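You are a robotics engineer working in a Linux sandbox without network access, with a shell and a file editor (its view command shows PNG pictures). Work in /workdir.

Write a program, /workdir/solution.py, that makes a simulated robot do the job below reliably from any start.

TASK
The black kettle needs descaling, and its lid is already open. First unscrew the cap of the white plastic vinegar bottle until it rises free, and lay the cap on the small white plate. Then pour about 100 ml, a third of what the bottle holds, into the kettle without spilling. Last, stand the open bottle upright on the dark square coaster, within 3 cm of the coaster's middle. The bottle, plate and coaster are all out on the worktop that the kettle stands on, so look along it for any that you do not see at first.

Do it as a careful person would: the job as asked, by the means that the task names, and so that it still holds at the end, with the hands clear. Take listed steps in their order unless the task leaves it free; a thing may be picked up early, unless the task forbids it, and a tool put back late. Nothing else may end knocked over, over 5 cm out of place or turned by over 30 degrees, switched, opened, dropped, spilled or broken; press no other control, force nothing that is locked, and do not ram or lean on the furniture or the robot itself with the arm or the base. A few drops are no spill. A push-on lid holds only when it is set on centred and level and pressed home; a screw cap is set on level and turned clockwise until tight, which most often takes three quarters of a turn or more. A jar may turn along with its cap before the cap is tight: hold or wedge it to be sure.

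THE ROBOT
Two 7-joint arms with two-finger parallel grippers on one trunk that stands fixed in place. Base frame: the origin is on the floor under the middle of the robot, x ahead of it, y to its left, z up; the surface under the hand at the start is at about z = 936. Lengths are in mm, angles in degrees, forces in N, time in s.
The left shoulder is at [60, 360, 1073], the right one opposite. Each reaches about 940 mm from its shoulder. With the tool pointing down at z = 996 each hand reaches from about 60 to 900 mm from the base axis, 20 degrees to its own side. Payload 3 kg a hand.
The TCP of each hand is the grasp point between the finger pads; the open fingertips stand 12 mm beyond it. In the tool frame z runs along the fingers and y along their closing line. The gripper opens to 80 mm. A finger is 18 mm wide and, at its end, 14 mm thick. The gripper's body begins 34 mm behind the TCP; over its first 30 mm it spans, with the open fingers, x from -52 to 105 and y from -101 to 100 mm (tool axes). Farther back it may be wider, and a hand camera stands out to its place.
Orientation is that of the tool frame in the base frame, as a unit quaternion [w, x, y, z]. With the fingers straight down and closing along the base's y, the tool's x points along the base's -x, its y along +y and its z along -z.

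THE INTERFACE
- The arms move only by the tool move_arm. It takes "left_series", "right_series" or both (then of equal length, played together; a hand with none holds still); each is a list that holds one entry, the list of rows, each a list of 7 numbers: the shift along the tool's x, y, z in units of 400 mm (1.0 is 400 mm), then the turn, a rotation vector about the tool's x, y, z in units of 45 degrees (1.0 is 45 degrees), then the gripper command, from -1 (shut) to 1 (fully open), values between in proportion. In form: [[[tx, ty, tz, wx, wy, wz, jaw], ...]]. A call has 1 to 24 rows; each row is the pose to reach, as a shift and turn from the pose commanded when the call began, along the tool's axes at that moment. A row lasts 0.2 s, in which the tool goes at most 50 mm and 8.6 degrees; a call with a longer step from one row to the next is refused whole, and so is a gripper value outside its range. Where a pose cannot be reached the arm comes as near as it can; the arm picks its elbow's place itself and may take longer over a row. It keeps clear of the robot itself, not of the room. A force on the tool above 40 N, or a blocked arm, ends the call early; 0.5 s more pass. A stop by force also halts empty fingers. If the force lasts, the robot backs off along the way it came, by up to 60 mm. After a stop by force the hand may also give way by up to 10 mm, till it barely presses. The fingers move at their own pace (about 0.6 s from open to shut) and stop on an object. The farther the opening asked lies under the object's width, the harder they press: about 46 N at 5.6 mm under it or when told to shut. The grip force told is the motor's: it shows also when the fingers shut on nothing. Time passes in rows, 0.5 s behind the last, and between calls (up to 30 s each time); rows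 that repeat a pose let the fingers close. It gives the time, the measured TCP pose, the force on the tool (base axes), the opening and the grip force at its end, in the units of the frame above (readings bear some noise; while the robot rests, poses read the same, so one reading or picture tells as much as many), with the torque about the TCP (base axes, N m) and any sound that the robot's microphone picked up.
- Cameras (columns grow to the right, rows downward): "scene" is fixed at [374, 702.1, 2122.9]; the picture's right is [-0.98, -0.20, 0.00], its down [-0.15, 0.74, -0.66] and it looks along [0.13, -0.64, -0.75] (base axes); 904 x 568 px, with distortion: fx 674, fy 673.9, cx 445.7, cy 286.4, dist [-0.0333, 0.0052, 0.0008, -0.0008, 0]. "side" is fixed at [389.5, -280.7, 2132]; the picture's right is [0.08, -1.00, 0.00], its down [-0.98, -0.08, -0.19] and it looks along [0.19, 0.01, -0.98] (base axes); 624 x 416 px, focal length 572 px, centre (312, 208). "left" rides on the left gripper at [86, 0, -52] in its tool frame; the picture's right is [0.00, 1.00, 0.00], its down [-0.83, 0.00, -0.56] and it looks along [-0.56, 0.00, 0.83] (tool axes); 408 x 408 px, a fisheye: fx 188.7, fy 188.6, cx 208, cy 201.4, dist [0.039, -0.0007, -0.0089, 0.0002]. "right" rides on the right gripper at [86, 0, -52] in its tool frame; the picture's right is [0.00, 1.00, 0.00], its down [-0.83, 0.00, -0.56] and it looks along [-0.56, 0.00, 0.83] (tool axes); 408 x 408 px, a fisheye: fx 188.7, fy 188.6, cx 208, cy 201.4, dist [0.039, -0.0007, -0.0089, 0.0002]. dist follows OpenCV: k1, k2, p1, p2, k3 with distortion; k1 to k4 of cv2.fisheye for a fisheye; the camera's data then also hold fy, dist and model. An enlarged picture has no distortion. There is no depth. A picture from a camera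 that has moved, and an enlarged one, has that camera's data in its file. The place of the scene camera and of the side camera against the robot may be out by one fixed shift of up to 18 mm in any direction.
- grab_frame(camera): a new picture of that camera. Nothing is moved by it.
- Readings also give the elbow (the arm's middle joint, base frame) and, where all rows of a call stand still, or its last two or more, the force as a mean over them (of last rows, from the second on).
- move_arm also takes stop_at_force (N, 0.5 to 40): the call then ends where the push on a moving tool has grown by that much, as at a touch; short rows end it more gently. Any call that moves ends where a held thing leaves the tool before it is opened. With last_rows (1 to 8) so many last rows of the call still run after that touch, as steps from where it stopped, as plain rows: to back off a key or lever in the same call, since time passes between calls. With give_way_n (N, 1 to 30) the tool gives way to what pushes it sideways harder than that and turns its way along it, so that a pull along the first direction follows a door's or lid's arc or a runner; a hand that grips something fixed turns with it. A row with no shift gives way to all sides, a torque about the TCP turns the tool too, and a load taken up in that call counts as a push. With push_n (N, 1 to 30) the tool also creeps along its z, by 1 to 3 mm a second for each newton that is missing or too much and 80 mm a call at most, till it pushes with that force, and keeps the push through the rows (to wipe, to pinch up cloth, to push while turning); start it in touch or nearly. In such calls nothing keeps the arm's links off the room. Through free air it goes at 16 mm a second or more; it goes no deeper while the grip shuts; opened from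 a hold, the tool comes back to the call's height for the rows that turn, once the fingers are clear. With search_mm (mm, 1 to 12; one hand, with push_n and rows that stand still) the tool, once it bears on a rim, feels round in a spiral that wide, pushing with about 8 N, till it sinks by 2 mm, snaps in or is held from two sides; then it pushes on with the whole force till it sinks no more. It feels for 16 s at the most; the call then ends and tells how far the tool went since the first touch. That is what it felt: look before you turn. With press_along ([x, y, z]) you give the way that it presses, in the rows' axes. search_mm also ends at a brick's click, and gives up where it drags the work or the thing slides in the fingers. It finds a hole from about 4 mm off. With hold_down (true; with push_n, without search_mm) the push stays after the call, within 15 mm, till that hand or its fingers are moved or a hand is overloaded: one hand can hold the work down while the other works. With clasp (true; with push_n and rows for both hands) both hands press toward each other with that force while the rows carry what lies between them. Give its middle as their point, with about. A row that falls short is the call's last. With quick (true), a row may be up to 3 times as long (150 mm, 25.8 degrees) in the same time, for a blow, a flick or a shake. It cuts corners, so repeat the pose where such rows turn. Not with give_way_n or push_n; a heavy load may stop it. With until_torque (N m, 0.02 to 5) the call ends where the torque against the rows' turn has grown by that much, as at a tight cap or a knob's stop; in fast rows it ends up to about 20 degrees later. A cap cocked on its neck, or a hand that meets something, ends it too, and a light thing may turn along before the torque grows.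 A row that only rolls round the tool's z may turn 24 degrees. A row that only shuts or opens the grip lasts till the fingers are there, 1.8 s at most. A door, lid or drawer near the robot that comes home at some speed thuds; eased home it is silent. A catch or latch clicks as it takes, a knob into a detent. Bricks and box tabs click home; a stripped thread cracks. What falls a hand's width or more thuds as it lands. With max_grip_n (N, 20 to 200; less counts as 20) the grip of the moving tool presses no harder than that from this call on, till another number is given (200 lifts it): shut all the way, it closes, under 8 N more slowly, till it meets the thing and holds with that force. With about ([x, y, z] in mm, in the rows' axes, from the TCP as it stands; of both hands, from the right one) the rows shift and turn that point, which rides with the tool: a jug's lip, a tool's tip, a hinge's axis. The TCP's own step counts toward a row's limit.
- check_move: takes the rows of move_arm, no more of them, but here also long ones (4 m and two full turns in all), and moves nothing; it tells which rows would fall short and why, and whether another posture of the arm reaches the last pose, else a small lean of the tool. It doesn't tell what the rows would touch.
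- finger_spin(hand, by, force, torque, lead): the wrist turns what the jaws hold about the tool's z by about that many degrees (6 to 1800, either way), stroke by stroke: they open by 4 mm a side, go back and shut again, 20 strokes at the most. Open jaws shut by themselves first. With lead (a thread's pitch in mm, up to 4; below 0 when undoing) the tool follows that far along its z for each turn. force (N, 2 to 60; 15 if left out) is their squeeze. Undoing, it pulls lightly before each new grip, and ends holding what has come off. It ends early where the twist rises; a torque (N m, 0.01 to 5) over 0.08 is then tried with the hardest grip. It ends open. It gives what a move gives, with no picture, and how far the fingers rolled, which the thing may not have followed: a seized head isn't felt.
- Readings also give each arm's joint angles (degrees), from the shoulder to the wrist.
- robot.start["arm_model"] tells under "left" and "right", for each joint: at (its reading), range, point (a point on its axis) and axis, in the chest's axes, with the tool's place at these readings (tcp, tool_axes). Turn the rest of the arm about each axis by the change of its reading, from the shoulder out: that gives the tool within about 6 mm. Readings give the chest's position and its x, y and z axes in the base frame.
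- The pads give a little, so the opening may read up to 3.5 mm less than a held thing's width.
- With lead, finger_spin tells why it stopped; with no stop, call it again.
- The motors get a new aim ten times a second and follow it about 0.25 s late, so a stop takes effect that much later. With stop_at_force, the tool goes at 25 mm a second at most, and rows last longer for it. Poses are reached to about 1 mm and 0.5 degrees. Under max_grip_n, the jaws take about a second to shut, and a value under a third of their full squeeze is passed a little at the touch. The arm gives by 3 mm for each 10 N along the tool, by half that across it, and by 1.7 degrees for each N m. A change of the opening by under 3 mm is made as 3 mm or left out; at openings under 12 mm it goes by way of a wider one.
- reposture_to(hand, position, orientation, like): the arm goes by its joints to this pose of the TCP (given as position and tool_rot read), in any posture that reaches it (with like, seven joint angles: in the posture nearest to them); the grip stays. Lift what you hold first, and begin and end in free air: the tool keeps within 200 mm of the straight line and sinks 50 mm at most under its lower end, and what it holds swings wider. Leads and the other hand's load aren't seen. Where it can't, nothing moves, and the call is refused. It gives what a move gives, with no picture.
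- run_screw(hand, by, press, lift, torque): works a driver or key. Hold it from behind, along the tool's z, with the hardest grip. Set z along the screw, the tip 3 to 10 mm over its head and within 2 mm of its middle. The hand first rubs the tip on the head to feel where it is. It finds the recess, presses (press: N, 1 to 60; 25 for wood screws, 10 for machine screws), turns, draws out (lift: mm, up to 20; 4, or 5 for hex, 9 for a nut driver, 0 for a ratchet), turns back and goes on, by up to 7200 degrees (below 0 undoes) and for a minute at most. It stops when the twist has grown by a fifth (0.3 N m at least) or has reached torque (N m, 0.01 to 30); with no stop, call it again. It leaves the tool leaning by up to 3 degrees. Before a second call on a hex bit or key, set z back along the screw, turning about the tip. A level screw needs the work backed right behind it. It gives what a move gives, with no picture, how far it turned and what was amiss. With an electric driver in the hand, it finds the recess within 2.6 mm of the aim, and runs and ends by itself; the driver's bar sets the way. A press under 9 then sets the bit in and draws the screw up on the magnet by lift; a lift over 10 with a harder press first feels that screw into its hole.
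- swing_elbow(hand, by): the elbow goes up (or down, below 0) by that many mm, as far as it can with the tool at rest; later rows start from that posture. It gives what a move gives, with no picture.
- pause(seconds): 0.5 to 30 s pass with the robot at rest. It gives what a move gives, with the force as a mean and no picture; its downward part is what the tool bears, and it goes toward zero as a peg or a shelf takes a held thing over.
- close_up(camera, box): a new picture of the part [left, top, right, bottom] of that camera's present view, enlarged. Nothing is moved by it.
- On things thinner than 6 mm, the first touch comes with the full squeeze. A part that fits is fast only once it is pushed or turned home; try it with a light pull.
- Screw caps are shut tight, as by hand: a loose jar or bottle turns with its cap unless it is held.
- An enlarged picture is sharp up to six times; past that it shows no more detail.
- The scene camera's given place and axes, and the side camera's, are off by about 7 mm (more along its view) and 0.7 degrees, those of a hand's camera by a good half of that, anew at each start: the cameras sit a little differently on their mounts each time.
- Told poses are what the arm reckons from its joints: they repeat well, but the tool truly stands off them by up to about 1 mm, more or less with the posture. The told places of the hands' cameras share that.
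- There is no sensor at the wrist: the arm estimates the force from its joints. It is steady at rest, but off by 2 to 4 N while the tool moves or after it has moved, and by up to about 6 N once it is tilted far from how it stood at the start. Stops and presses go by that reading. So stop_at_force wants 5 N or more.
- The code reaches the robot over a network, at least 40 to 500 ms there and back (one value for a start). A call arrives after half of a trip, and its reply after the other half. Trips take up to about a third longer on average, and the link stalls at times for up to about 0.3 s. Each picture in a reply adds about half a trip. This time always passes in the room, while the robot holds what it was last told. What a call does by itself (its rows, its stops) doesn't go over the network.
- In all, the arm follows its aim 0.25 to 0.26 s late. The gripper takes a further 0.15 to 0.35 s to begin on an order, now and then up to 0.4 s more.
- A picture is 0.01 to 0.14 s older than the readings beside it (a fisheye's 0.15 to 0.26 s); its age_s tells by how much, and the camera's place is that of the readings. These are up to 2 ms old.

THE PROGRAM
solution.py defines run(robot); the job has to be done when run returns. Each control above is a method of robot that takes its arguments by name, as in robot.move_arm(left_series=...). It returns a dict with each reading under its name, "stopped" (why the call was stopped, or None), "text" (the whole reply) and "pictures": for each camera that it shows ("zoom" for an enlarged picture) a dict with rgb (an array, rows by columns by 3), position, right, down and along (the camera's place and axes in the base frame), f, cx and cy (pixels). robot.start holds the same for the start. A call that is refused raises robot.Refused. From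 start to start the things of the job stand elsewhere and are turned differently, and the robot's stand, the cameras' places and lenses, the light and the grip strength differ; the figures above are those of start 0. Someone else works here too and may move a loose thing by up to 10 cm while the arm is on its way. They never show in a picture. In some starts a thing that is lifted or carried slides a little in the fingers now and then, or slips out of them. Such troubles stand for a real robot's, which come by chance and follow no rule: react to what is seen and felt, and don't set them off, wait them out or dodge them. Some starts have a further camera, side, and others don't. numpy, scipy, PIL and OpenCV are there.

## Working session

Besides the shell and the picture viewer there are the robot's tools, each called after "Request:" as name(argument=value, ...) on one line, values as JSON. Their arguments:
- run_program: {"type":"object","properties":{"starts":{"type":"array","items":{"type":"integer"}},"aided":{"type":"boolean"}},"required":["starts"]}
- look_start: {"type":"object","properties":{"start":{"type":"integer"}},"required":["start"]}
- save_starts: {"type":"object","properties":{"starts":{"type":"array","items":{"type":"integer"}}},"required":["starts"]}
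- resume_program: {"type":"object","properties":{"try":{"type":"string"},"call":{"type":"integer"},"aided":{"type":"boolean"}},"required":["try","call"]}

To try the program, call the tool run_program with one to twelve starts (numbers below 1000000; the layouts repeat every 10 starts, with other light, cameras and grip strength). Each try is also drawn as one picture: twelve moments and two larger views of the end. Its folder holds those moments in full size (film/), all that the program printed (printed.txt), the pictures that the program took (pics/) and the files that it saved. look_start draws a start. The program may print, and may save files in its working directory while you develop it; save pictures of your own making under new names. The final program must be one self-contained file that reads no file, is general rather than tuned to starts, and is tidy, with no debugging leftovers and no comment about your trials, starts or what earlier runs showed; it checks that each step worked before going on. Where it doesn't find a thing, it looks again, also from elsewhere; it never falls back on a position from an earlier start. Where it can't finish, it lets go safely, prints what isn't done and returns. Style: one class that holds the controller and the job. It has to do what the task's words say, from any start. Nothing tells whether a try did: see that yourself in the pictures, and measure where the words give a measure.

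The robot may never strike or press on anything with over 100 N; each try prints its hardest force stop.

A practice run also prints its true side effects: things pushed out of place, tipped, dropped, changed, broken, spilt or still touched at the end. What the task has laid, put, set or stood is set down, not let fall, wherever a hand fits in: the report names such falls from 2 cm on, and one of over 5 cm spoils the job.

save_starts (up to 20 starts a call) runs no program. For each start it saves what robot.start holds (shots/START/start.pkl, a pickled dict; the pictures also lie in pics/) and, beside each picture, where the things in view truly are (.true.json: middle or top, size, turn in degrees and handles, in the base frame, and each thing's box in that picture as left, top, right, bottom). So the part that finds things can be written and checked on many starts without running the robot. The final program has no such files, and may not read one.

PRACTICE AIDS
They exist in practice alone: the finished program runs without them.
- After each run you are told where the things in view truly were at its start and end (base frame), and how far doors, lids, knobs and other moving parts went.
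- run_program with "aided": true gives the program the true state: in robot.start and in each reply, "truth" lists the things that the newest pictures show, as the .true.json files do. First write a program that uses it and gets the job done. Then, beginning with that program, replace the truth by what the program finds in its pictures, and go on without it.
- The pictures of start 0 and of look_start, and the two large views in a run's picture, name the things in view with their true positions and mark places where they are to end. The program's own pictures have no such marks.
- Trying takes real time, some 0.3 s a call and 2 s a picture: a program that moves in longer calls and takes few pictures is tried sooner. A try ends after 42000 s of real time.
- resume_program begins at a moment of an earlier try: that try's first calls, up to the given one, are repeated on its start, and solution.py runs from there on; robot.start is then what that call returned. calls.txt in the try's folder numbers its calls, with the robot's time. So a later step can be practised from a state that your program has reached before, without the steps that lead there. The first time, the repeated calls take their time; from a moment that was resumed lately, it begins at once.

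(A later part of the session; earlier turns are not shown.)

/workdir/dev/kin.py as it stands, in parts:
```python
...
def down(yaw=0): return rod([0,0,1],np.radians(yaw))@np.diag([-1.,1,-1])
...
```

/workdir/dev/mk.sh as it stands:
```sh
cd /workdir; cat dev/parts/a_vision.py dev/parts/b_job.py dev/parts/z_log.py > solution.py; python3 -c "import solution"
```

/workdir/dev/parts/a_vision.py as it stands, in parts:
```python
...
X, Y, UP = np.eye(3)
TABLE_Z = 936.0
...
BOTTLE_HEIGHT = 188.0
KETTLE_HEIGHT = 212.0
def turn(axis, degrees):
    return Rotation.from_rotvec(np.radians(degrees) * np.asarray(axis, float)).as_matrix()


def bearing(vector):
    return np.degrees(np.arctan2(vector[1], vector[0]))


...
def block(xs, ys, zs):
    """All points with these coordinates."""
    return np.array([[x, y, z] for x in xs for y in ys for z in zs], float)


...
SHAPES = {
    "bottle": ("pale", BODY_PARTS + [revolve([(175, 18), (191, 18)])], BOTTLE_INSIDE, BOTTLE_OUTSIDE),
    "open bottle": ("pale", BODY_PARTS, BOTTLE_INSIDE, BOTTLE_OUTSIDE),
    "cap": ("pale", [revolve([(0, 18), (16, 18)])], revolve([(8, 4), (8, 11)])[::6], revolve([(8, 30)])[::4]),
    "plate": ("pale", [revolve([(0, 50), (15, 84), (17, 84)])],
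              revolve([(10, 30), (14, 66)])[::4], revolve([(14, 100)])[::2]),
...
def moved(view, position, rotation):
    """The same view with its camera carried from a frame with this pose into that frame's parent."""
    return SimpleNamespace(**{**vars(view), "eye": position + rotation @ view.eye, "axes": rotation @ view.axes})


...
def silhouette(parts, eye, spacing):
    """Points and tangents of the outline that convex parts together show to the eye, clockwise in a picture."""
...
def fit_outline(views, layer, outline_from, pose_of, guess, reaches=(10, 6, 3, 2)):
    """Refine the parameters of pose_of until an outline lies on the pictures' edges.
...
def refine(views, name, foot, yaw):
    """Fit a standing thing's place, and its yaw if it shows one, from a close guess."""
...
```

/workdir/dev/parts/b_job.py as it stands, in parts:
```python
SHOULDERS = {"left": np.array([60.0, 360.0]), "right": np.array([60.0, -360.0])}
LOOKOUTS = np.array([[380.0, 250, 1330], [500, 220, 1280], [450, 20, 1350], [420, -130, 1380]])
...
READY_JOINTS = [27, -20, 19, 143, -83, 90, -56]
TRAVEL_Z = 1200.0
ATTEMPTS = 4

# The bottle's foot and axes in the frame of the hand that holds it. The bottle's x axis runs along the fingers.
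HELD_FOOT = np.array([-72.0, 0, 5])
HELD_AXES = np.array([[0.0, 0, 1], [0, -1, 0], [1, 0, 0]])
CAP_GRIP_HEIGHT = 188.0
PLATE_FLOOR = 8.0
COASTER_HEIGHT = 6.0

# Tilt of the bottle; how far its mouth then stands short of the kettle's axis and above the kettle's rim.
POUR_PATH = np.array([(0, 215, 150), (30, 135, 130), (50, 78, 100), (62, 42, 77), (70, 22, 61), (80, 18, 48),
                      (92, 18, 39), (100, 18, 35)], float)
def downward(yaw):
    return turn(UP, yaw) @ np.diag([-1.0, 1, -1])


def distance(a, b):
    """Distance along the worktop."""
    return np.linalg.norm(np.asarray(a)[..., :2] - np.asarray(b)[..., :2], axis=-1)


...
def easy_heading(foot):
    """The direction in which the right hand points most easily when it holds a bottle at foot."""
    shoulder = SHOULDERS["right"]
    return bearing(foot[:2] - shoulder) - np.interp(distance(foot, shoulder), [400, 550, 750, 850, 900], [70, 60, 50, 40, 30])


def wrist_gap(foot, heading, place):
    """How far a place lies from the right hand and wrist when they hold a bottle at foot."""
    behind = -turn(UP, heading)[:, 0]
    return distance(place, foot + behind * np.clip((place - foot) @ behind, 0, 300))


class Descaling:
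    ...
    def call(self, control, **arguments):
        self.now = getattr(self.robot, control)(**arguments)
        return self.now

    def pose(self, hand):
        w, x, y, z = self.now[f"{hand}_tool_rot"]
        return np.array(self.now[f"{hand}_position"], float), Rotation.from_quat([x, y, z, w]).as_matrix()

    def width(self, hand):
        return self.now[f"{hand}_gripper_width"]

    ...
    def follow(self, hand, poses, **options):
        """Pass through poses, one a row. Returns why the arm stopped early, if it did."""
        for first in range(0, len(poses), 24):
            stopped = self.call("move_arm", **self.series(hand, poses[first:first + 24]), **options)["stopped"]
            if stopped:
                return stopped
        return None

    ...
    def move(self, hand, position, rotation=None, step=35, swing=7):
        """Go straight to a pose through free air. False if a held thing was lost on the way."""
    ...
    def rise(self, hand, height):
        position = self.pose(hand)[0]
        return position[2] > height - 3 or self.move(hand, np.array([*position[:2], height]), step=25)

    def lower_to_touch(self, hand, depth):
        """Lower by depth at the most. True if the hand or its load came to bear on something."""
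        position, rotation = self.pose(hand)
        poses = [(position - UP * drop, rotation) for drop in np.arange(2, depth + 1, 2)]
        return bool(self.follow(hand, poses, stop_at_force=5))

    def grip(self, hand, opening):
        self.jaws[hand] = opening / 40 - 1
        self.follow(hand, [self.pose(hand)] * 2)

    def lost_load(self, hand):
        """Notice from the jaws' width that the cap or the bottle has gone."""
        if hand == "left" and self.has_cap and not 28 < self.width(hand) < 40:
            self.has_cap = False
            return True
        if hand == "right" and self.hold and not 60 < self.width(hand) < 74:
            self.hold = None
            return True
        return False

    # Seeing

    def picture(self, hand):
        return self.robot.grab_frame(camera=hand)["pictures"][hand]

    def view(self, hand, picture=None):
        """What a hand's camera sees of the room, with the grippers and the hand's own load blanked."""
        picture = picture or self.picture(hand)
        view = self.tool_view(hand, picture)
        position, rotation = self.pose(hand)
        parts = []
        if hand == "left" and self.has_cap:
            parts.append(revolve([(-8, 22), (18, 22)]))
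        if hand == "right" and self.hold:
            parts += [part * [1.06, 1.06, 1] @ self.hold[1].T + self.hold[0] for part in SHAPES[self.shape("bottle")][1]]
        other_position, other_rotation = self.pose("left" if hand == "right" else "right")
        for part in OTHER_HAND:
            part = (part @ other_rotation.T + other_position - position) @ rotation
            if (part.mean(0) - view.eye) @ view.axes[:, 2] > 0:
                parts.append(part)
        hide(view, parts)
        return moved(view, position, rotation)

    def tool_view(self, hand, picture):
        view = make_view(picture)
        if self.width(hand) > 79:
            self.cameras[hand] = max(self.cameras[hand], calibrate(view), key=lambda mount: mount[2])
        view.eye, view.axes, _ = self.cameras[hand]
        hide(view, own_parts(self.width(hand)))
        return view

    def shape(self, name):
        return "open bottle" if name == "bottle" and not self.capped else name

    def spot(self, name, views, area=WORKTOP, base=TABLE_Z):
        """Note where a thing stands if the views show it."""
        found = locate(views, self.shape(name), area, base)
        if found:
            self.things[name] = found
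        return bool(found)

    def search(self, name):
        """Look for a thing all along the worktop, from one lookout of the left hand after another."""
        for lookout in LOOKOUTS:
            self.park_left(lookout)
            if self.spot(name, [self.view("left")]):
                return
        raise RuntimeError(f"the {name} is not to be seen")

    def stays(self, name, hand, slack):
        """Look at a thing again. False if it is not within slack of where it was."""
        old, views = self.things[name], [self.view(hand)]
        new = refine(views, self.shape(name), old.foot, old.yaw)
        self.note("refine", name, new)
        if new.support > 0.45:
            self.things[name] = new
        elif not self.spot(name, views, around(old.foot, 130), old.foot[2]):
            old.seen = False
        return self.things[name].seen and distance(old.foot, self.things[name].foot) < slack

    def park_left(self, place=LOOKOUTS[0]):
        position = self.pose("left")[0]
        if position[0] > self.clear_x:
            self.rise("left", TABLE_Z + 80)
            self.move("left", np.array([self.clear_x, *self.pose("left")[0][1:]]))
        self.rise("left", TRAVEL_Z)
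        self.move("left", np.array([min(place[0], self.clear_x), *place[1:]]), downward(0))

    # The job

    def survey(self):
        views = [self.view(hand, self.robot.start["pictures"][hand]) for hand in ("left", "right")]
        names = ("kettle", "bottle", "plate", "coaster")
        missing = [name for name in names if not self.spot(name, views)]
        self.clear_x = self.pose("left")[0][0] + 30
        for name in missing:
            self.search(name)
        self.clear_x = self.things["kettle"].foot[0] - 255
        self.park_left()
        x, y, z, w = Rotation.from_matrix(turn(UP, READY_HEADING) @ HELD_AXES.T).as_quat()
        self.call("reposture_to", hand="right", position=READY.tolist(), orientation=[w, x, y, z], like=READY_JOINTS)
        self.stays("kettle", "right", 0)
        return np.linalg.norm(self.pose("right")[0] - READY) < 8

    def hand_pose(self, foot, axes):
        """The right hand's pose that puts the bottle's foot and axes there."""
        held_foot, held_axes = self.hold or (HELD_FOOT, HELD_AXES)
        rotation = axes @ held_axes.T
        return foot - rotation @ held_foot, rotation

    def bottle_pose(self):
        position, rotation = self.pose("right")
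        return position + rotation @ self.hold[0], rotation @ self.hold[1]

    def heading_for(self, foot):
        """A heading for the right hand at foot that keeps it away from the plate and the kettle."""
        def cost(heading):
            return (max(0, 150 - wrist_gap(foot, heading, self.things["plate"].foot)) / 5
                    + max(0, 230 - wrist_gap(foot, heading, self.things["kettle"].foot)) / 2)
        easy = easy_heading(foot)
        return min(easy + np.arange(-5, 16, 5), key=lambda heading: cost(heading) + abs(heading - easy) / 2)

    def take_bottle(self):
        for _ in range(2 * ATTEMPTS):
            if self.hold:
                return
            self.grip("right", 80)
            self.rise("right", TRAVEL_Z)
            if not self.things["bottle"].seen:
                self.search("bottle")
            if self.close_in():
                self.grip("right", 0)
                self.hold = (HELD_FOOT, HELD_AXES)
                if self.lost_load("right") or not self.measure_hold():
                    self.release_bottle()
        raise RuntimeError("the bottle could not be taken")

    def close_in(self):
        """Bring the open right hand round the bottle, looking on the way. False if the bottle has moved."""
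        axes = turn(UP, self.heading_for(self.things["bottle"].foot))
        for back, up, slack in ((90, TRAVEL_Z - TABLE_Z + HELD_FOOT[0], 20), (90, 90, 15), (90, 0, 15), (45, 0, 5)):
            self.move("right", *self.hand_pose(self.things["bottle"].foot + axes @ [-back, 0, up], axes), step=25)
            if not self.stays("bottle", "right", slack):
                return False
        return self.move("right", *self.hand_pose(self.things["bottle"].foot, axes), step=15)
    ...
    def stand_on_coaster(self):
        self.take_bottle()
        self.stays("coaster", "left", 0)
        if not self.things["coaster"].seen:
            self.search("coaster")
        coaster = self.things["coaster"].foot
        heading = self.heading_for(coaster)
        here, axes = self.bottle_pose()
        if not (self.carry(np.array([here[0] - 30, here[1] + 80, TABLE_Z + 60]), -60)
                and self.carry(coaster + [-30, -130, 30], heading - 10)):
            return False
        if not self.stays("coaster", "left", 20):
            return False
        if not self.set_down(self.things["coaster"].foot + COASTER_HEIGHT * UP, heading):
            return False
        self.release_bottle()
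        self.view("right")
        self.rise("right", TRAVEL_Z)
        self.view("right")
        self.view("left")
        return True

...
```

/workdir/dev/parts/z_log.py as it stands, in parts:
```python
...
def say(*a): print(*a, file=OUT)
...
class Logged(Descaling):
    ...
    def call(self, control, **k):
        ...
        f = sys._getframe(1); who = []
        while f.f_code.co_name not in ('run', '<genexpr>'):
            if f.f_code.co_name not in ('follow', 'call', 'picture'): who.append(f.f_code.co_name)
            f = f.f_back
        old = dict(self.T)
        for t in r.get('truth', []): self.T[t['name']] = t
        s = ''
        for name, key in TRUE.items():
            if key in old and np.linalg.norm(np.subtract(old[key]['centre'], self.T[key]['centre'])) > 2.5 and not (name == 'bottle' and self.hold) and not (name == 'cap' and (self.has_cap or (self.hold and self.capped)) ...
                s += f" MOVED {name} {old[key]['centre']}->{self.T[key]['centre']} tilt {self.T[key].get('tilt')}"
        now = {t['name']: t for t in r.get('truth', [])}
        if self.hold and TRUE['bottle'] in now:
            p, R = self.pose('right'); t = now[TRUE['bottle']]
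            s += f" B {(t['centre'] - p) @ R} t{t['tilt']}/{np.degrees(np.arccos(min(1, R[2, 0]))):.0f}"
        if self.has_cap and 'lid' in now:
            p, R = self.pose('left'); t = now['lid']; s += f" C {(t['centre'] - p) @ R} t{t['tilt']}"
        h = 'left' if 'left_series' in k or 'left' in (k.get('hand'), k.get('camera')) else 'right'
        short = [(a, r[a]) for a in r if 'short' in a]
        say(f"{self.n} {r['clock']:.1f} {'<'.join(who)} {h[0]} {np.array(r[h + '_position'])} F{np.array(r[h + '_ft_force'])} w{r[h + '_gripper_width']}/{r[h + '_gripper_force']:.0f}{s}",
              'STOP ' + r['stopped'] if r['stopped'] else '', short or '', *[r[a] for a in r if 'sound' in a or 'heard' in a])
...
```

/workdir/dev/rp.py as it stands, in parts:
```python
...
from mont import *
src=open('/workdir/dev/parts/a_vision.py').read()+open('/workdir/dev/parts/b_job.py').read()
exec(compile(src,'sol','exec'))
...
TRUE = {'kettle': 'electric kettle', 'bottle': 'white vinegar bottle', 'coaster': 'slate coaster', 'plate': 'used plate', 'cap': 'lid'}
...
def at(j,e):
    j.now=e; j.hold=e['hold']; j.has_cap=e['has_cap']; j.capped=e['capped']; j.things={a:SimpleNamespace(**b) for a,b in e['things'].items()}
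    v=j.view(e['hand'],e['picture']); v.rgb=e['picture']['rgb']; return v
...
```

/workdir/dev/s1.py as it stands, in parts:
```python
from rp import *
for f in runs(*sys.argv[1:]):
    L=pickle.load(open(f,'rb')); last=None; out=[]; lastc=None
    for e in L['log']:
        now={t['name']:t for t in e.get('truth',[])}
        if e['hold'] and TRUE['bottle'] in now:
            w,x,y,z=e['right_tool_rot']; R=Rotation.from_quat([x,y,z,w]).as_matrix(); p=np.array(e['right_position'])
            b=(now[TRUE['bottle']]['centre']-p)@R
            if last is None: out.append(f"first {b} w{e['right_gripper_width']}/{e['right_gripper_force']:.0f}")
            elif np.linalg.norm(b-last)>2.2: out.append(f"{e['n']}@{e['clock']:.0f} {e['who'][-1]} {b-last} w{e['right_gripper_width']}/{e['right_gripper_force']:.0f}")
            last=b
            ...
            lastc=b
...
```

```bash
cd /workdir/dev; cp parts/b_job.py parts/b_job_v1.txt; python3 - <<'E'
s=open('parts/b_job.py').read()
head=s[:s.index('    def hand_pose(self, foot, axes):')]
head=head.replace('''TRAVEL_Z = 1200.0
ATTEMPTS = 4
''','''TRAVEL_Z = 1200.0
CARRY_Z = TABLE_Z + 35
ATTEMPTS = 6
''').replace('HELD_FOOT = np.array([-72.0, 0, 5])','HELD_FOOT = np.array([-72.0, 0, 6])')
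head=head.replace('''CAP_GRIP_HEIGHT = 188.0
''','''SEATED_SLIDE = 8.0
CAP_GRIP_HEIGHT = 188.0
CAP_UNDER_TCP = 13.0
''')
head=head.replace('''# Tilt of the bottle; how far''','''# The bottle's foot, from the kettle's, and its heading where the camera sees the kettle beside the bottle.
STAGING = np.array([-290.0, 130, 100])
STAGING_HEADING = -83.0

# Tilt of the bottle; how far''')
a=head.index('    def lower_to_touch'); b=head.index('    def grip(')
head=head[:a]+'''    def lower_to_touch(self, hand, height):
        """Lower the load till it bears, as it should with the TCP near this height. False if it was lost."""
        for _ in range(ATTEMPTS):
            start, rotation = self.pose(hand)
            poses = [(np.array([*start[:2], z]), rotation) for z in np.arange(start[2] - 2, height - 12, -2)]
            touched = self.follow(hand, poses, stop_at_force=5)
            if self.lost_load(hand):
                return False
            level = self.pose(hand)[0][2]
            if touched and (level < height + 4 or start[2] - 3 < level < height + 15):
                return True
        raise RuntimeError(f"the {hand} hand's load did not come to rest where it should")

'''+head[b:]
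a=head.index('    def lost_load'); b=head.index('    # Seeing')
head=head[:a]+'''    def lost_load(self, hand):
        """Notice from the jaws' width that the cap or the bottle has gone."""
        if hand == "left" and self.has_cap and not 31.5 < self.width(hand) < 40:
            self.has_cap = False
            return True
        if hand == "right" and self.hold is not None and not 60 < self.width(hand) < 74:
            self.hold = None
            self.things["bottle"].seen = False
            return True
        return False

'''+head[b:]
head=head.replace('''        if hand == "right" and self.hold:
            parts += [part * [1.06, 1.06, 1] @ self.hold[1].T + self.hold[0] for part in SHAPES[self.shape("bottle")][1]]
''','''        if hand == "right" and self.hold is not None:
            parts += [part * [1.06, 1.06, 1] @ HELD_AXES.T + self.hold for part in SHAPES[self.shape("bottle")][1]]
''')
a=head.index('    def search('); b=head.index('    def stays(')
head=head[:a]+'''    def search(self, name):
        """Look for a thing all along the worktop, from one lookout of the left hand after another."""
        for lookout in LOOKOUTS:
            self.park_left(lookout)
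            if self.spot(name, [self.view("left")]):
                self.park_left()
                return True
        self.park_left()
        return False

    def find(self, name):
        """A thing's place and yaw, searched for if it has been lost from sight."""
        if not (name in self.things and self.things[name].seen or self.search(name)):
            raise RuntimeError(f"the {name} is not to be seen")
        return self.things[name]

'''+head[b:]
head=head.replace('''        missing = [name for name in names if not self.spot(name, views)]
        self.clear_x = self.pose("left")[0][0] + 30
        for name in missing:
            self.search(name)
''','''        for name in names:
            self.spot(name, views)
        self.clear_x = self.pose("left")[0][0] + 30
        for name in names:
            self.find(name)
''')
tail='''    def hand_pose(self, foot, axes):
        """The right hand's pose that puts the bottle's foot and axes there."""
        rotation = axes @ HELD_AXES.T
        return foot - rotation @ (HELD_FOOT if self.hold is None else self.hold), rotation

    def bottle_place(self):
        """The foot and the heading of the held bottle."""
        position, rotation = self.pose("right")
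        return position + rotation @ self.hold, bearing(rotation[:, 2])

    def heading_for(self, foot):
        """A heading for the right hand at foot that keeps it away from the plate and the kettle."""
        def cost(heading):
            return (max(0, 150 - wrist_gap(foot, heading, self.things["plate"].foot)) ** 2 / 200
                    + max(0, 230 - wrist_gap(foot, heading, self.things["kettle"].foot)) / 2 + abs(heading - easy) / 2)

        easy = easy_heading(foot)
        widest = min(easy + 26, bearing(foot[:2] - SHOULDERS["right"]) - 15)
        return min(np.arange(easy - 5, widest, 5), key=cost)

    def take_bottle(self):
        """Have the bottle in the right hand."""
        for _ in range(ATTEMPTS):
            if self.hold is None and self.close_in():
                self.grip("right", 0)
                self.hold = HELD_FOOT
                self.lost_load("right")
            if self.hold is not None:
                return
        raise RuntimeError("the bottle could not be taken")

    def close_in(self):
        """Bring the open right hand round the bottle, looking on the way. False if the bottle has moved."""
        self.release_bottle()
        axes = turn(UP, self.heading_for(self.find("bottle").foot))
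        for back, up, slack in ((90, TRAVEL_Z - TABLE_Z + HELD_FOOT[0], 20), (90, 90, 15), (90, 0, 15), (45, 0, 5)):
            self.move("right", *self.hand_pose(self.things["bottle"].foot + axes @ [-back, 0, up], axes), step=25)
            if not self.stays("bottle", "right", slack):
                return False
        return self.move("right", *self.hand_pose(self.things["bottle"].foot, axes), step=15)

    def release_bottle(self):
        """Open the right hand, draw it back from the bottle and raise it."""
        position, rotation = self.pose("right")
        if self.jaws["right"] < 1:
            self.hold = None
            self.grip("right", 80)
            self.move("right", position + rotation @ [0, 0, -85] + 3 * UP, step=15)
        self.rise("right", TRAVEL_Z)

    def slide(self):
        """See how the bottle sits in the hand. Returns how far it has slid down."""
        view = self.tool_view("right", self.picture("right"))
        parts = SHAPES[self.shape("bottle")][1]
        fits = [fit_outline([view], None, lambda eye: silhouette(parts, eye, 2.0),
                            lambda shift: (HELD_FOOT + [shift[0], 0, shift[1]], HELD_AXES), [-guess, 0])
                for guess in range(0, 49, 8)]
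        shift, support = max(fits, key=lambda fit: fit[1])
        self.note("hold", shift, support)
        if support > 0.45:
            self.hold = HELD_FOOT + [shift[0], 0, shift[1]]
        return HELD_FOOT[0] - self.hold[0]

    def keeps_hold(self, limit):
        """If the bottle has slid by more than limit, stand it where it last stood and let go, to take it anew."""
        if self.slide() < limit:
            return True
        if self.set_down(self.things["bottle"].foot, self.heading_for(self.things["bottle"].foot)):
            self.release_bottle()
        return False

    def carry(self, foot, heading, step=20):
        return self.move("right", *self.hand_pose(foot, turn(UP, heading)), step=step, swing=5)

    def lift_bottle(self):
        """Take the bottle and lift it clear of the worktop. False if it has to be taken anew."""
        self.take_bottle()
        self.slide()
        foot, heading = self.bottle_place()
        return foot[2] > CARRY_Z - 5 or (self.carry(np.array([*foot[:2], CARRY_Z]), heading, step=10)
                                         and self.keeps_hold(SEATED_SLIDE))

    def set_down(self, foot, heading):
        """Carry the upright bottle to just over foot and lower it till it stands. False if it was lost."""
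        if distance(self.bottle_place()[0], foot) > 10:
            if not self.carry(np.array([*foot[:2], CARRY_Z]), heading):
                return False
            self.slide()
        if not self.lower_to_touch("right", foot[2] - self.hold[0]):
            return False
        self.things["bottle"].foot = np.array([*self.bottle_place()[0][:2], foot[2]])
        return True

    def shift_bottle(self, cost):
        """Have the held bottle stand on a free part of the worktop, where cost is least."""
        bottle, plate, coaster, kettle = (self.things[name].foot for name in ("bottle", "plate", "coaster", "kettle"))

        def total(place):
            shortfalls = [cost(place), 400 - distance(place, SHOULDERS["right"]), 2 * (125 - distance(place, coaster)),
                          210 - wrist_gap(place, easy_heading(place), plate), 250 - distance(place, kettle)]
            return 10 * np.maximum(shortfalls, 0).sum() + distance(place, bottle)

        place = min(block(np.arange(self.clear_x - 165, self.clear_x + 1, 10), np.arange(-480, 0, 10), [TABLE_Z]), key=total)
        self.take_bottle()
        return distance(place, self.things["bottle"].foot) < 15 or (
            self.lift_bottle() and self.set_down(place, easy_heading(place)) and self.keeps_hold(SEATED_SLIDE))

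    def unscrew(self):
        self.take_bottle()
        if not self.shift_bottle(lambda place: distance(place, SHOULDERS["left"]) - 715):
            return False
        self.slide()
        foot, heading = self.bottle_place()
        foot[2] = TABLE_Z
        self.move("left", foot + UP * (CAP_GRIP_HEIGHT + 75), downward(heading - 30))
        seen = refine([self.view("left")], "bottle", foot, 0)
        self.note("refine", "bottle", seen)
        if seen.support > 0.45 and distance(seen.foot, foot) < 10:
            foot = seen.foot
        self.jaws["left"] = 56 / 40 - 1
        self.move("left", foot + UP * CAP_GRIP_HEIGHT, step=15)
        self.grip("left", 0)
        if self.width("left") < 31.5:
            raise RuntimeError("the cap is not to be found")
        for _ in range(3):
            self.call("finger_spin", hand="left", by=-720, force=40, torque=2.0, lead=-3)
            if self.now["left_gripper_force"] > 3:
                break
        else:
            raise RuntimeError("the cap does not come off")
        self.has_cap = True
        self.capped = False
        if self.move("left", self.pose("left")[0] + 15 * UP, step=8):
            self.rise("left", TRAVEL_Z)
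        return True

    def fetch_cap(self):
        """Take the cap up again after it has left the fingers, from the worktop or else from the bottle's neck."""
        self.grip("left", 80)
        if not self.search("cap"):
            return self.unscrew() and self.has_cap
        cap = self.things["cap"].foot
        if not self.shift_bottle(lambda place: 230 - wrist_gap(place, easy_heading(place), cap)):
            return False
        if not self.hover_left("cap"):
            return False
        self.jaws["left"] = 56 / 40 - 1
        self.move("left", self.things["cap"].foot + UP * (CAP_UNDER_TCP + 2), step=10)
        self.grip("left", 0)
        self.has_cap = True
        return not self.lost_load("left") and self.rise("left", TABLE_Z + 80)

    def hover_left(self, name):
        """Bring the left hand down to just over a thing, looking on the way. False if the thing has moved."""
        self.find(name)
        self.clear_left()
        for height, leeway, slack in ((TRAVEL_Z - TABLE_Z, 0, 25), (130, 60, 15), (50, 200, 10)):
            place = self.things[name].foot + height * UP
            place[0] = min(place[0], self.clear_x + leeway)
            if not (self.move("left", place, downward(0)) and self.stays(name, "left", slack)):
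                return False
        return True

    def lay_cap(self):
        if not ((self.has_cap or self.fetch_cap()) and self.hover_left("plate")):
            return False
        floor = self.things["plate"].foot + PLATE_FLOOR * UP
        if self.move("left", floor + UP * (CAP_UNDER_TCP + 12), step=12):
            self.lower_to_touch("left", floor[2] + CAP_UNDER_TCP)
        self.has_cap = False
        self.grip("left", 56)
        self.rise("left", TABLE_Z + 90)
        view = self.view("left")
        fits = [refine([view], "cap", floor + shift, 0) for shift in block([-15, 0, 15], [-15, 0, 15], [0])]
        self.note("refine", "cap", max(fits, key=lambda fit: fit.support))
        self.jaws["left"] = 1
        self.park_left()
        return max(fit.support for fit in fits) > 0.4 or not self.search("cap")

    def pour_pose(self, tilt):
        kettle = self.things["kettle"]
        frame = turn(UP, np.clip(kettle.yaw + 5, -115, -95))
        short, above = (np.interp(tilt, POUR_PATH[:, 0], POUR_PATH[:, column]) for column in (1, 2))
        short += (HELD_FOOT[0] - self.hold[0]) * np.interp(tilt, [70, 80], [0.5, 0])
        axes = frame @ turn(X, -tilt)
        mouth = kettle.foot + frame @ [-8, -short, KETTLE_HEIGHT + above]
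        return self.hand_pose(mouth - axes[:, 2] * BOTTLE_HEIGHT, axes)

    def stage(self):
        """Hold the upright bottle a little way before the kettle."""
        return self.carry(self.things["kettle"].foot + STAGING, STAGING_HEADING)

    def pour(self):
        kettle = self.find("kettle")
        if not (self.lift_bottle() and self.stage() and self.keeps_hold(18) and self.stays("kettle", "right", 20)):
            return False
        if not self.move("right", *self.pour_pose(0), step=20, swing=5):
            return False
        self.follow("right", [self.pour_pose(tilt) for tilt in np.arange(1, 67, 3.0)])
        self.slide()
        self.meter()
        self.follow("right", [self.pour_pose(tilt) for tilt in np.arange(63, -1, -3.0)])
        self.slide()
        self.stage()
        return True

    def meter(self):
        pass

    def stand_on_coaster(self):
        if not self.lift_bottle():
            return False
        heading = self.heading_for(self.find("coaster").foot)
        for offset, turned, slack in (([-30, -130, 45], -10, 20), ([0, 0, 40], 0, 8)):
            if not self.carry(self.things["coaster"].foot + offset, heading + turned):
                return False
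            self.slide()
            if not self.stays("coaster", "left", slack):
                self.stage()
                return False
        if not self.set_down(self.things["coaster"].foot + COASTER_HEIGHT * UP, heading):
            return False
        self.release_bottle()
        self.stays("coaster", "right", 0)
        self.stays("bottle", "right", 0)
        self.view("left")
        return distance(self.things["bottle"].foot, self.things["coaster"].foot) < 20

    def let_go(self):
        pass

    def note(self, *values):
        pass


def run(robot):
    Descaling(robot).run()
'''
a=head.index('    def park_left'); b=head.index('    # The job')
head=head[:a]+'''    def clear_left(self):
        """Bring the left hand out from under the wall cupboards and up over the things."""
        if self.pose("left")[0][0] > self.clear_x + 5:
            self.rise("left", TABLE_Z + 80)
            self.move("left", np.array([self.clear_x, *self.pose("left")[0][1:]]))
        self.rise("left", TRAVEL_Z)

    def park_left(self, place=LOOKOUTS[0]):
        self.clear_left()
        self.move("left", np.array([min(place[0], self.clear_x), *place[1:]]), downward(0))

'''+head[b:]
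open('parts/b_job.py','w').write(head+tail)
z=open('parts/z_log.py').read()
z=z.replace("(name == 'bottle' and self.hold)","(name == 'bottle' and self.hold is not None)").replace("(self.hold and self.capped)","(self.hold is not None and self.capped)").replace("if self.hold and TRUE","if self.hold is not None and TRUE")
open('parts/z_log.py','w').write(z)
E
sed -i "s/j.hold=e\['hold'\]/j.hold=e['hold'][0] if isinstance(e['hold'],tuple) else e['hold']/" rp.py; sed -i "s/if e\['hold'\] and/if e['hold'] is not None and/" s1.py
cat >> parts/z_log.py <<'E'


def meter(self):
    if not getattr(meter, 'on', True): return
    def read(tag):
        r = self.call('move_arm', right_series=[[[0, 0, 0, 0, 0, 0, -1]]]); say('   W', tag, r['clock'], r['right_mean force'], r['right_wrist_torque'])
    read('still'); read('still'); read('still'); read('still')
    for rate, n in ((0.1, 10), (-0.1, 10), (0.2, 10), (-0.2, 10), (0.15, 10), (-0.15, 10), (0.3, 5), (-0.3, 5), (-0.2, 10), (-0.2, 10), (0.2, 10), (0.2, 10)):
        self.call('move_arm', right_series=[[[0, 0, 0, 0, 0, -rate * (i + 1) / 45, -1] for i in range(n)]]); read(rate); read(rate)
Logged.meter = meter
E
sh mk.sh
```

```text
(no output)
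```

```bash
cd /workdir/dev; python3 - <<'E'
s=open('parts/b_job.py').read()
s=s.replace('''        """Have the held bottle stand on a free part of the worktop, where cost is least."""
''','''        """Have the held bottle stand on a free part of the worktop, where cost is least."""
        self.take_bottle()
''').replace('''        self.take_bottle()
        return distance(place, self.things["bottle"].foot) < 15 or (''','''        return distance(place, bottle) < 15 or (''').replace('''        self.take_bottle()
        if not self.shift_bottle(lambda place: distance''','''        if not self.shift_bottle(lambda place: distance''')
s=s.replace('''        if self.move("left", floor + UP * (CAP_UNDER_TCP + 12), step=12):
            self.lower_to_touch("left", floor[2] + CAP_UNDER_TCP)
''','''        felt = (self.move("left", floor + UP * (CAP_UNDER_TCP + 12), step=12)
                and self.lower_to_touch("left", floor[2] + CAP_UNDER_TCP))
''').replace('> 0.4 or not self.search("cap")','> 0.4 or (felt and not self.search("cap"))')
s=s.replace('''        self.stays("coaster", "right", 0)
        self.stays("bottle", "right", 0)
        self.view("left")
''','''        self.stays("coaster", "left", 0)
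        self.stays("bottle", "right", 0)
''')
open('parts/b_job.py','w').write(s)
E
sh mk.sh
```

```text
(no output)
```

Request:
run_program(starts=[23,29], aided=true)

```text
start 23: the program ran to its end; ended at 268 s after 156 calls; force stops 0; side effects: white vinegar is still touched; picture: runs/011_start23/film.png
truly, at the start (base frame, mm): white vinegar bottle middle [479.0, -286.0, 1030.0], turned 24.0 degrees; used plate middle [422.0, 109.0, 944.0], turned -72.0 degrees; electric kettle middle [787.0, -570.0, 1050.0], turned -105.0 degrees; slate coaster middle [520.0, -119.0, 939.0], turned 45.0 degrees; lid middle [479.0, -286.0, 1119.0], turned 24.0 degrees
truly, at the end (base frame, mm): white vinegar bottle middle [508.0, -408.0, 1128.0], turned -8.0 degrees; used plate middle [422.0, 109.0, 944.0], turned -72.0 degrees; electric kettle middle [787.0, -570.0, 1050.0], turned -105.0 degrees; slate coaster middle [520.0, -119.0, 939.0], turned 45.0 degrees; kettle switch middle [687.0, -569.0, 974.0], turned to 0.0 degrees (shut 0.0, open 14.0); kettle lid middle [782.0, -592.0, 1208.0], turned to 82.0 degrees (shut 0.0, open 82.0); kettle base middle [795.0, -540.0, 947.0], turned -105.0 degrees; lid middle [423.0, 109.0, 952.0], turned -70.0 degrees; tumble dryer programme dial middle [274.0, -329.0, 778.0], turned to -0.0 degrees (shut 0.0, open 300.0)
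truly, parts that move: tumble dryer programme dial turns from 0 (shut) to 300 (open) degrees: -0 at the start, -0 to -0 on the way, -0 at the end; washing machine start button slides from 0 (shut) to 2 (open) mm: -0 at the start, -0 to -0 on the way, -0 at the end; kettle switch turns from 0 (shut) to 14 (open) degrees: 0 at the start, 0 to 0 on the way, 0 at the end; washing machine programme dial turns from 0 (shut) to 315 (open) degrees: -0 at the start, -0 to -0 on the way, -0 at the end; washing machine soap drawer slides from 0 (shut) to 190 (open) mm: 0 at the start, 0 to 0 on the way, 0 at the end; kettle lid turns from 0 (shut) to 82 (open) degrees: 82 at the start, 82 to 82 on the way, 82 at the end
Stopped: standing the bottle on the coaster did not work. Not done: standing the bottle on the coaster.

start 29: the program ran to its end; ended at 288 s after 162 calls; force stops 0; side effects: none; picture: runs/011_start29/film.png
truly, at the start (base frame, mm): white vinegar bottle middle [720.0, -210.0, 1030.0], turned -18.0 degrees; used plate middle [534.0, 85.0, 944.0], turned -66.0 degrees; electric kettle middle [837.0, -471.0, 1050.0], turned -105.0 degrees; slate coaster middle [735.0, 35.0, 939.0], turned -143.0 degrees; lid middle [720.0, -210.0, 1119.0], turned -18.0 degrees
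truly, at the end (base frame, mm): white vinegar bottle middle [731.0, 32.0, 1036.0], turned 23.0 degrees; used plate middle [534.0, 85.0, 944.0], turned -66.0 degrees; electric kettle middle [837.0, -471.0, 1050.0], turned -105.0 degrees; slate coaster middle [735.0, 35.0, 939.0], turned -143.0 degrees; lid middle [536.0, 84.0, 952.0], turned -130.0 degrees
truly, parts that move: kettle lid turns from 0 (shut) to 82 (open) degrees: 82 at the start, 82 to 82 on the way, 82 at the end; kettle switch turns from 0 (shut) to 14 (open) degrees: 0 at the start, 0 to 0 on the way, 0 at the end; tumble dryer programme dial turns from 0 (shut) to 300 (open) degrees: -0 at the start, -0 to -0 on the way, -0 at the end; washing machine start button slides from 0 (shut) to 2 (open) mm: -0 at the start, -0 to -0 on the way, -0 at the end; washing machine power button slides from 0 (shut) to 2 (open) mm: -0 at the start, -0 to -0 on the way, -0 at the end
Done.
```

```bash
cd /workdir; cut -c1-190 runs/011_start23/log.txt | grep -v "<meter\|read<" | awk 'NR<150' | grep -v "view<\|grip<" | head -130
```

```text
     spot kettle [ 799.5 -543.5  936. ] yaw -104 score 0.99 sup 0.70 err [ 4.4 -3.9]
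     spot bottle [ 481.6 -288.   936. ] yaw 0 score 0.99 sup 0.74 err [ 2.6 -2. ]
     spot plate [423.7 106.2 936. ] yaw 0 score 0.83 sup 0.72 err [ 1.7 -2.8]
     spot coaster [ 522.9 -121.3  936. ] yaw 45 score 1.00 sup 0.76 err [ 2.9 -2.3]
1 3.4 move<park_left<survey l [ 379.8  249.8 1329.6] F[-1.7 -0.9  0.8] w80.0/0  
2 6.3 survey r [ 469.4 -220.  1250.2] F[1.9 1.4 2.2] w80.0/0  
      refine kettle [ 797.  -535.5  936. ] -104 0.61 err [1.8 4.1]
4 8.6 move<close_in<take_bottle<shift_bottle<unscrew r [ 432.  -205.6 1199.7] F[2.1 3.8 1.5] w80.0/0  
      refine bottle [ 479.8 -283.3  936. ] 0 0.86 err [0.8 2.7]
6 11.4 move<close_in<take_bottle<shift_bottle<unscrew r [ 428.7 -201.2 1097.9] F[2.9 2.7 1.1] w80.0/0  
      refine bottle [ 478.8 -283.9  936. ] 0 0.79 err [-0.2  2.1]
8 13.9 move<close_in<take_bottle<shift_bottle<unscrew r [ 428.9 -201.9 1008.3] F[2.3 3.9 1.6] w80.0/0  
      refine bottle [ 479.  -284.8  936. ] 0 0.63 err [-0.   1.2]
10 16.1 move<close_in<take_bottle<shift_bottle<unscrew r [ 452.3 -241.5 1007.6] F[2.2 3.9 0.6] w80.0/0  
      refine bottle [ 478.8 -284.5  936. ] 0 0.73 err [-0.2  1.5]
12 18.4 move<close_in<take_bottle<shift_bottle<unscrew r [ 475.4 -279.7 1007.8] F[1.7 4.3 0.1] w80.0/0  
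14 20.6 slide<lift_bottle<shift_bottle<unscrew r [ 475.3 -279.4 1007.9] F[0.9 3.6 0. ] w68.5/38 B [22.1  0.3  7.6] t0/0  
      hold [-0.4  1.5] 0.77
15 23.3 move<carry<lift_bottle<shift_bottle<unscrew r [ 475.6 -280.  1043.1] F[ 1.9  4.1 -4.2] w68.5/38 B [21.9  0.8  7.7] t0/0  
16 23.3 slide<keeps_hold<lift_bottle<shift_bottle<unscrew r [ 475.6 -280.  1043.1] F[ 1.9  4.1 -4.2] w68.5/38 B [21.9  0.8  7.7] t0/0  
      hold [-0.3  1.4] 0.78
17 26.2 move<carry<set_down<shift_bottle<unscrew r [ 424.9 -203.7 1044.4] F[ 2.   1.9 -3.1] w68.5/38 B [22.7  0.5  7.9] t0/0  
18 26.2 slide<set_down<shift_bottle<unscrew r [ 424.9 -203.7 1044.4] F[ 2.   1.9 -3.1] w68.5/38 B [22.7  0.5  7.9] t0/0  
      hold [-0.2  1.6] 0.73
19 31.8 lower_to_touch<set_down<shift_bottle<unscrew r [ 424.6 -203.8 1008.2] F[ 1.7  2.6 -3.3] w68.5/38 B [21.9  0.2  8. ] t0/0 STOP stopped in row 21 (right hand): the force on the tool ch
20 31.8 slide<keeps_hold<shift_bottle<unscrew r [ 424.6 -203.8 1008.2] F[ 1.7  2.6 -3.3] w68.5/38 B [21.9  0.2  8. ] t0/0  
      hold [-0.   1.9] 0.59
21 31.8 slide<unscrew r [ 424.6 -203.8 1008.2] F[ 1.7  2.6 -3.3] w68.5/38 B [21.9  0.2  8. ] t0/0  
      hold [-0.  2.] 0.62
22 37.2 move<unscrew l [ 428.6 -209.5 1198.6] F[-1.2  1.  -1.5] w80.0/0 B [22.   0.1  8.1] t0/0  
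      refine bottle [ 429.4 -211.4  936. ] 0 0.61 err [-0.6 -1.4]
24 40.0 move<unscrew l [ 429.8 -211.2 1124.8] F[ 0.5 -0.1 -0.1] w56.0/0 B [22.   0.2  8.1] t0/0  
26 62.3 unscrew l [ 428.8 -210.2 1132.4] F[ 1.9 -0.2 -1.4] w34.9/38 B [22.2  0.2  8. ] t0/0 STOP it has come off its thread and is still held 
27 63.9 move<unscrew l [ 429.4 -210.  1146.9] F[-0.2 -0.7 -1.5] w34.9/38 B [22.2  0.3  8. ] t0/0 C [-1.1  0.3  4.9] t0  
28 65.7 move<rise<unscrew l [ 429.2 -209.8 1200.7] F[-0.5 -1.1 -1.1] w34.9/38 B [22.2  0.3  8. ] t0/0 C [-1.2  0.1  4.7] t0  
29 68.9 move<hover_left<lay_cap l [ 423.2  106.3 1200.4] F[0.1 0.4 0.3] w34.9/38 B [22.2  0.9  7.4] t0/0 C [-0.8 -0.3  5.4] t0  
      refine plate [423.3 108.9 936. ] 0 0.79 err [ 1.3 -0.1]
31 71.6 move<hover_left<lay_cap l [ 423.   108.7 1065.5] F[ 0.  -1.  -0.1] w34.6/38 B [22.2  0.3  8. ] t0/0 C [-1.  -0.7  5.5] t0  
      refine plate [422.5 109.  936. ] 0 0.69 err [ 0.5 -0. ]
33 73.9 move<hover_left<lay_cap l [422.4 109.  986.9] F[-0.6 -2.   0.4] w34.6/38 B [22.2  0.3  8. ] t0/0 C [-0.6 -0.   5.9] t0  
      refine plate [422.2 109.1 936. ] 0 0.72 err [0.2 0.1]
35 76.1 move<lay_cap l [422.2 108.7 968.5] F[-0.4 -1.  -0.5] w34.6/37 B [22.2  0.2  8. ] t0/0 C [-0.8  0.3  5.5] t0  
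36 78.5 lower_to_touch<lay_cap l [422.3 108.  957.2] F[ 0.3 -0.7 -0.9] w34.6/38 B [22.2  0.3  8. ] t0/0 C [-0.7 -0.   5.2] t0 STOP stopped in row 8 (left hand): the force on the tool changed
38 82.0 move<rise<lay_cap l [ 422.2  108.5 1026. ] F[-0.6  0.2 -1.7] w55.7/0 B [22.2  0.2  8. ] t0/0  
      refine cap [424.1 108.3 944. ] 0 0.77 err [ 1.1 -0.7]
40 85.3 move<rise<clear_left<park_left<lay_cap l [ 421.2  109.4 1199.7] F[-1.1 -0.3 -0.5] w79.7/0 B [22.2  0.2  8. ] t0/0  
41 87.7 move<park_left<lay_cap l [ 379.7  250.7 1329.7] F[ 0.7 -0.9 -0.6] w79.7/0 B [22.2  0.3  8.1] t0/0  
42 87.7 slide<lift_bottle<pour r [ 424.6 -203.7 1007.9] F[ 0.8  2.8 -2.4] w68.8/38 B [22.2  0.3  8.1] t0/0  
      hold [0.  1.3] 0.58
43 90.4 move<carry<lift_bottle<pour r [ 424.1 -203.7 1043. ] F[ 1.6  2.7 -5.6] w68.8/37 B [22.   0.5  7.9] t0/0  
44 90.4 slide<keeps_hold<lift_bottle<pour r [ 424.1 -203.7 1043. ] F[ 1.6  2.7 -5.6] w68.8/37 B [22.   0.5  7.9] t0/0  
      hold [0.2 1.2] 0.68
45 94.9 move<carry<stage<pour r [ 506.9 -398.  1108.4] F[ 2.2  2.9 -3.3] w68.5/37 B [21.6  0.9  8. ] t0/0  
46 94.9 slide<keeps_hold<pour r [ 506.9 -398.  1108.4] F[ 2.2  2.9 -3.3] w68.5/37 B [21.6  0.9  8. ] t0/0  
      hold [0.1 1.3] 0.75
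      refine kettle [ 796.4 -535.1  936. ] -105 0.44 err [1.2 4.4]
     spot kettle [ 797.6 -535.2  936. ] yaw -106 score 0.87 sup 0.49 err [2.4 4.4]
48 98.8 move<pour r [ 589.4 -479.5 1181.5] F[ 3.2  5.1 -3.2] w68.5/37 B [22.5 -0.1  7.6] t1/0  
49 104.0 pour r [ 661.5 -493.8 1169.7] F[ 2.6  3.8 -2.8] w68.8/37 B [22.3 -0.5  7.5] t64/64  
50 104.0 slide<pour r [ 661.5 -493.8 1169.7] F[ 2.6  3.8 -2.8] w68.8/37 B [22.3 -0.5  7.5] t64/64  
      hold [-0.3  0.7] 0.7
   W still 105.7 [2.86, 3.81, -2.5] [0.03, -0.02, -0.18]
   W still 106.8 [2.86, 3.81, -2.46] [0.04, -0.02, -0.18]
   W still 107.8 [2.89, 3.82, -2.47] [0.06, -0.02, -0.18]
   W still 108.8 [2.89, 3.81, -2.47] [0.05, -0.01, -0.17]
55 111.6 meter<pour r [ 662.  -493.9 1169.8] F[ 2.8  4.  -2.3] w68.8/38 B [21.8  0.   7.5] t65/65  
   W 0.1 112.6 [2.74, 4.04, -2.2] [0.14, 0.08, -0.14]
   W 0.1 113.6 [2.74, 4.04, -2.21] [0.12, 0.08, -0.15]
58 116.5 meter<pour r [ 661.7 -493.5 1170.2] F[ 3.3  3.8 -2.8] w68.8/38 B [22.4  0.   7.8] t64/64  
   W -0.1 117.5 [3.25, 3.93, -2.85] [-0.06, 0.17, -0.08]
   W -0.1 118.5 [3.28, 3.97, -2.85] [-0.06, 0.18, -0.07]
61 121.3 meter<pour r [ 661.9 -493.7 1169.5] F[ 3.1  3.7 -2.7] w68.8/38 B [21.7 -0.3  7.7] t66/66  
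   W 0.2 122.3 [3.13, 3.69, -2.62] [0.01, 0.15, -0.26]
   W 0.2 123.3 [3.12, 3.63, -2.63] [-0.01, 0.15, -0.25]
64 126.2 meter<pour r [ 661.3 -493.4 1169.7] F[ 3.9  4.1 -3.1] w68.8/38 B [21.7 -0.2  8.1] t64/64  
   W -0.2 127.2 [3.9, 4.07, -3.08] [-0.04, 0.08, -0.11]
   W -0.2 128.2 [3.93, 4.12, -3.08] [-0.03, 0.08, -0.11]
67 131.0 meter<pour r [ 661.6 -493.6 1170.2] F[ 3.3  3.6 -2.9] w68.8/37 B [22.  -0.3  7.8] t65/66  
   W 0.15 132.0 [3.33, 3.6, -2.87] [0.06, 0.17, -0.2]
   W 0.15 133.0 [3.35, 3.61, -2.88] [0.06, 0.18, -0.2]
70 135.8 meter<pour r [ 661.8 -493.8 1170.3] F[ 3.8  3.7 -3. ] w68.8/38 B [22.2 -0.   7.6] t64/64  
   W -0.15 136.8 [3.85, 3.74, -2.92] [0.03, 0.04, -0.34]
   W -0.15 137.9 [3.79, 3.76, -2.92] [0.02, 0.05, -0.35]
73 139.7 meter<pour r [ 661.1 -493.6 1169.8] F[ 3.7  4.8 -2.4] w68.8/38 B [22.7 -0.2  7.6] t65/65  
   W 0.3 140.7 [3.71, 4.63, -2.41] [0.04, 0.21, -0.29]
   W 0.3 141.8 [3.72, 4.63, -2.37] [0.05, 0.21, -0.27]
76 143.6 meter<pour r [ 661.3 -493.7 1169.6] F[ 4.3  5.  -2.4] w68.8/38 B [21.7  0.   7.8] t64/64  
   W -0.3 144.6 [4.21, 5.06, -2.37] [0.01, 0.12, -0.21]
   W -0.3 145.6 [4.24, 5.05, -2.36] [0.0, 0.12, -0.19]
79 148.4 meter<pour r [ 661.6 -493.5 1170.2] F[ 4.3  5.2 -2.5] w68.8/38 B [22.1  0.5  8. ] t62/62  
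   W -0.2 149.4 [4.15, 5.19, -2.39] [-0.11, 0.18, -0.3]
   W -0.2 150.5 [4.19, 5.22, -2.38] [-0.13, 0.19, -0.28]
82 153.3 meter<pour r [ 662.  -492.7 1170.2] F[ 3.4  4.9 -2.5] w68.8/38 B [21.7  0.1  7.9] t60/60  
   W -0.2 154.3 [3.35, 4.87, -2.57] [0.0, 0.17, -0.1]
   W -0.2 155.3 [3.33, 4.91, -2.53] [0.0, 0.17, -0.1]
85 158.1 meter<pour r [ 661.3 -492.6 1169.3] F[ 2.8  4.5 -2.9] w68.8/38 B [22.3  0.3  7.9] t62/62  
   W 0.2 159.1 [2.74, 4.52, -2.91] [-0.06, 0.17, -0.02]
   W 0.2 160.2 [2.73, 4.54, -2.93] [-0.05, 0.16, -0.02]
88 163.0 meter<pour r [ 661.6 -493.1 1169.8] F[ 3.1  4.2 -2.9] w68.8/37 B [22.6  0.3  7.2] t64/64  
   W 0.2 164.0 [3.1, 4.14, -2.83] [-0.11, 0.1, 0.0]
   W 0.2 165.0 [3.13, 4.14, -2.81] [-0.12, 0.11, 0.03]
91 170.2 pour r [ 589.3 -480.3 1182.5] F[ 3.4  5.7 -3.4] w68.5/38 B [22.5 -0.1  7.8] t1/0  
92 170.2 slide<pour r [ 589.3 -480.3 1182.5] F[ 3.4  5.7 -3.4] w68.5/38 B [22.5 -0.1  7.8] t1/0  
      hold [-0.9  1. ] 0.82
93 173.5 move<carry<stage<pour r [ 506.5 -398.6 1108.7] F[ 1.8  2.7 -2.4] w67.8/35 B [22.3  0.5  8.4] t0/0  
94 173.5 slide<lift_bottle<stand_on_coaster r [ 506.5 -398.6 1108.7] F[ 1.8  2.7 -2.4] w67.8/35 B [21.3  0.5  8.4] t0/0  
      hold [-0.7  1.8] 0.78
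95 177.1 move<carry<stand_on_coaster r [ 487.  -245.8 1053.9] F[ 1.6  1.5 -2.9] w67.8/35 B [21.1  0.9  7.9] t0/0  
96 177.1 slide<stand_on_coaster r [ 487.  -245.8 1053.9] F[ 1.6  1.5 -2.9] w67.8/35 B [22.1  0.9  7.9] t0/0  
      hold [-0.9  1.6] 0.8
      refine coaster [ 524.8 -121.8  936. ] 44 0.59 err [ 4.8 -2.8]
98 180.9 move<carry<stand_on_coaster r [ 518.3 -116.8 1048.9] F[ 0.   1.9 -2.5] w67.8/35 B [21.1  1.   7.6] t0/0  
99 180.9 slide<stand_on_coaster r [ 518.3 -116.8 1048.9] F[ 0.   1.9 -2.5] w67.8/35 B [21.1  1.   7.6] t0/0  
      hold [-0.6  1.7] 0.88
      refine coaster [ 524.8 -121.8  936. ] 44 0.0 err [ 4.8 -2.8]
     spot coaster NOT FOUND
101 186.3 move<carry<stage<stand_on_coaster r [ 507.5 -398.4 1108.4] F[ 2.7  5.  -2.5] w67.8/35 B [21.6  0.6  8.6] t0/0  
102 186.3 slide<lift_bottle<stand_on_coaster r [ 507.5 -398.4 1108.4] F[ 2.7  5.  -2.5] w67.8/35 B [21.6  0.6  8.6] t0/0  
      hold [-0.7  1.8] 0.81
103 188.4 move<park_left<search<find<stand_on_coaster l [ 379.7  250.2 1330.5] F[-0.3 -1.7 -1.5] w79.7/0 B [21.4  0.4  7.6] t0/0  
     spot coaster [ 524.2 -121.9  936. ] yaw 44 score 1.00 sup 0.89 err [ 4.2 -2.9]
105 190.5 move<park_left<search<find<stand_on_coaster l [ 379.7  250.2 1330.5] F[-0.4 -1.8 -1.5] w79.7/0 B [21.4  0.4  7.6] t0/0  
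106 193.5 move<carry<stand_on_coaster r [ 489.  -245.7 1053.3] F[ 2.   2.5 -2.5] w67.8/35 B [21.7  0.3  8.7] t0/0  
107 193.5 slide<stand_on_coaster r [ 489.  -245.7 1053.3] F[ 2.   2.5 -2.5] w67.8/35 B [21.7  0.3  8.7] t0/0  
      hold [-1.   1.6] 0.83
      refine coaster [ 523.6 -121.2  936. ] 45 0.53 err [ 3.6 -2.2]
109 197.2 move<carry<stand_on_coaster r [ 517.5 -117.7 1049.5] F[ 1.7  1.5 -4. ] w67.8/35 B [21.5  0.6  8.3] t0/0  
110 197.2 slide<stand_on_coaster r [ 517.5 -117.7 1049.5] F[ 1.7  1.5 -4. ] w67.8/35 B [21.5  0.6  8.3] t0/0  
      hold [-0.6  1.7] 0.9
      refine coaster [ 523.6 -121.2  936. ] 45 0.0 err [ 3.6 -2.2]
```

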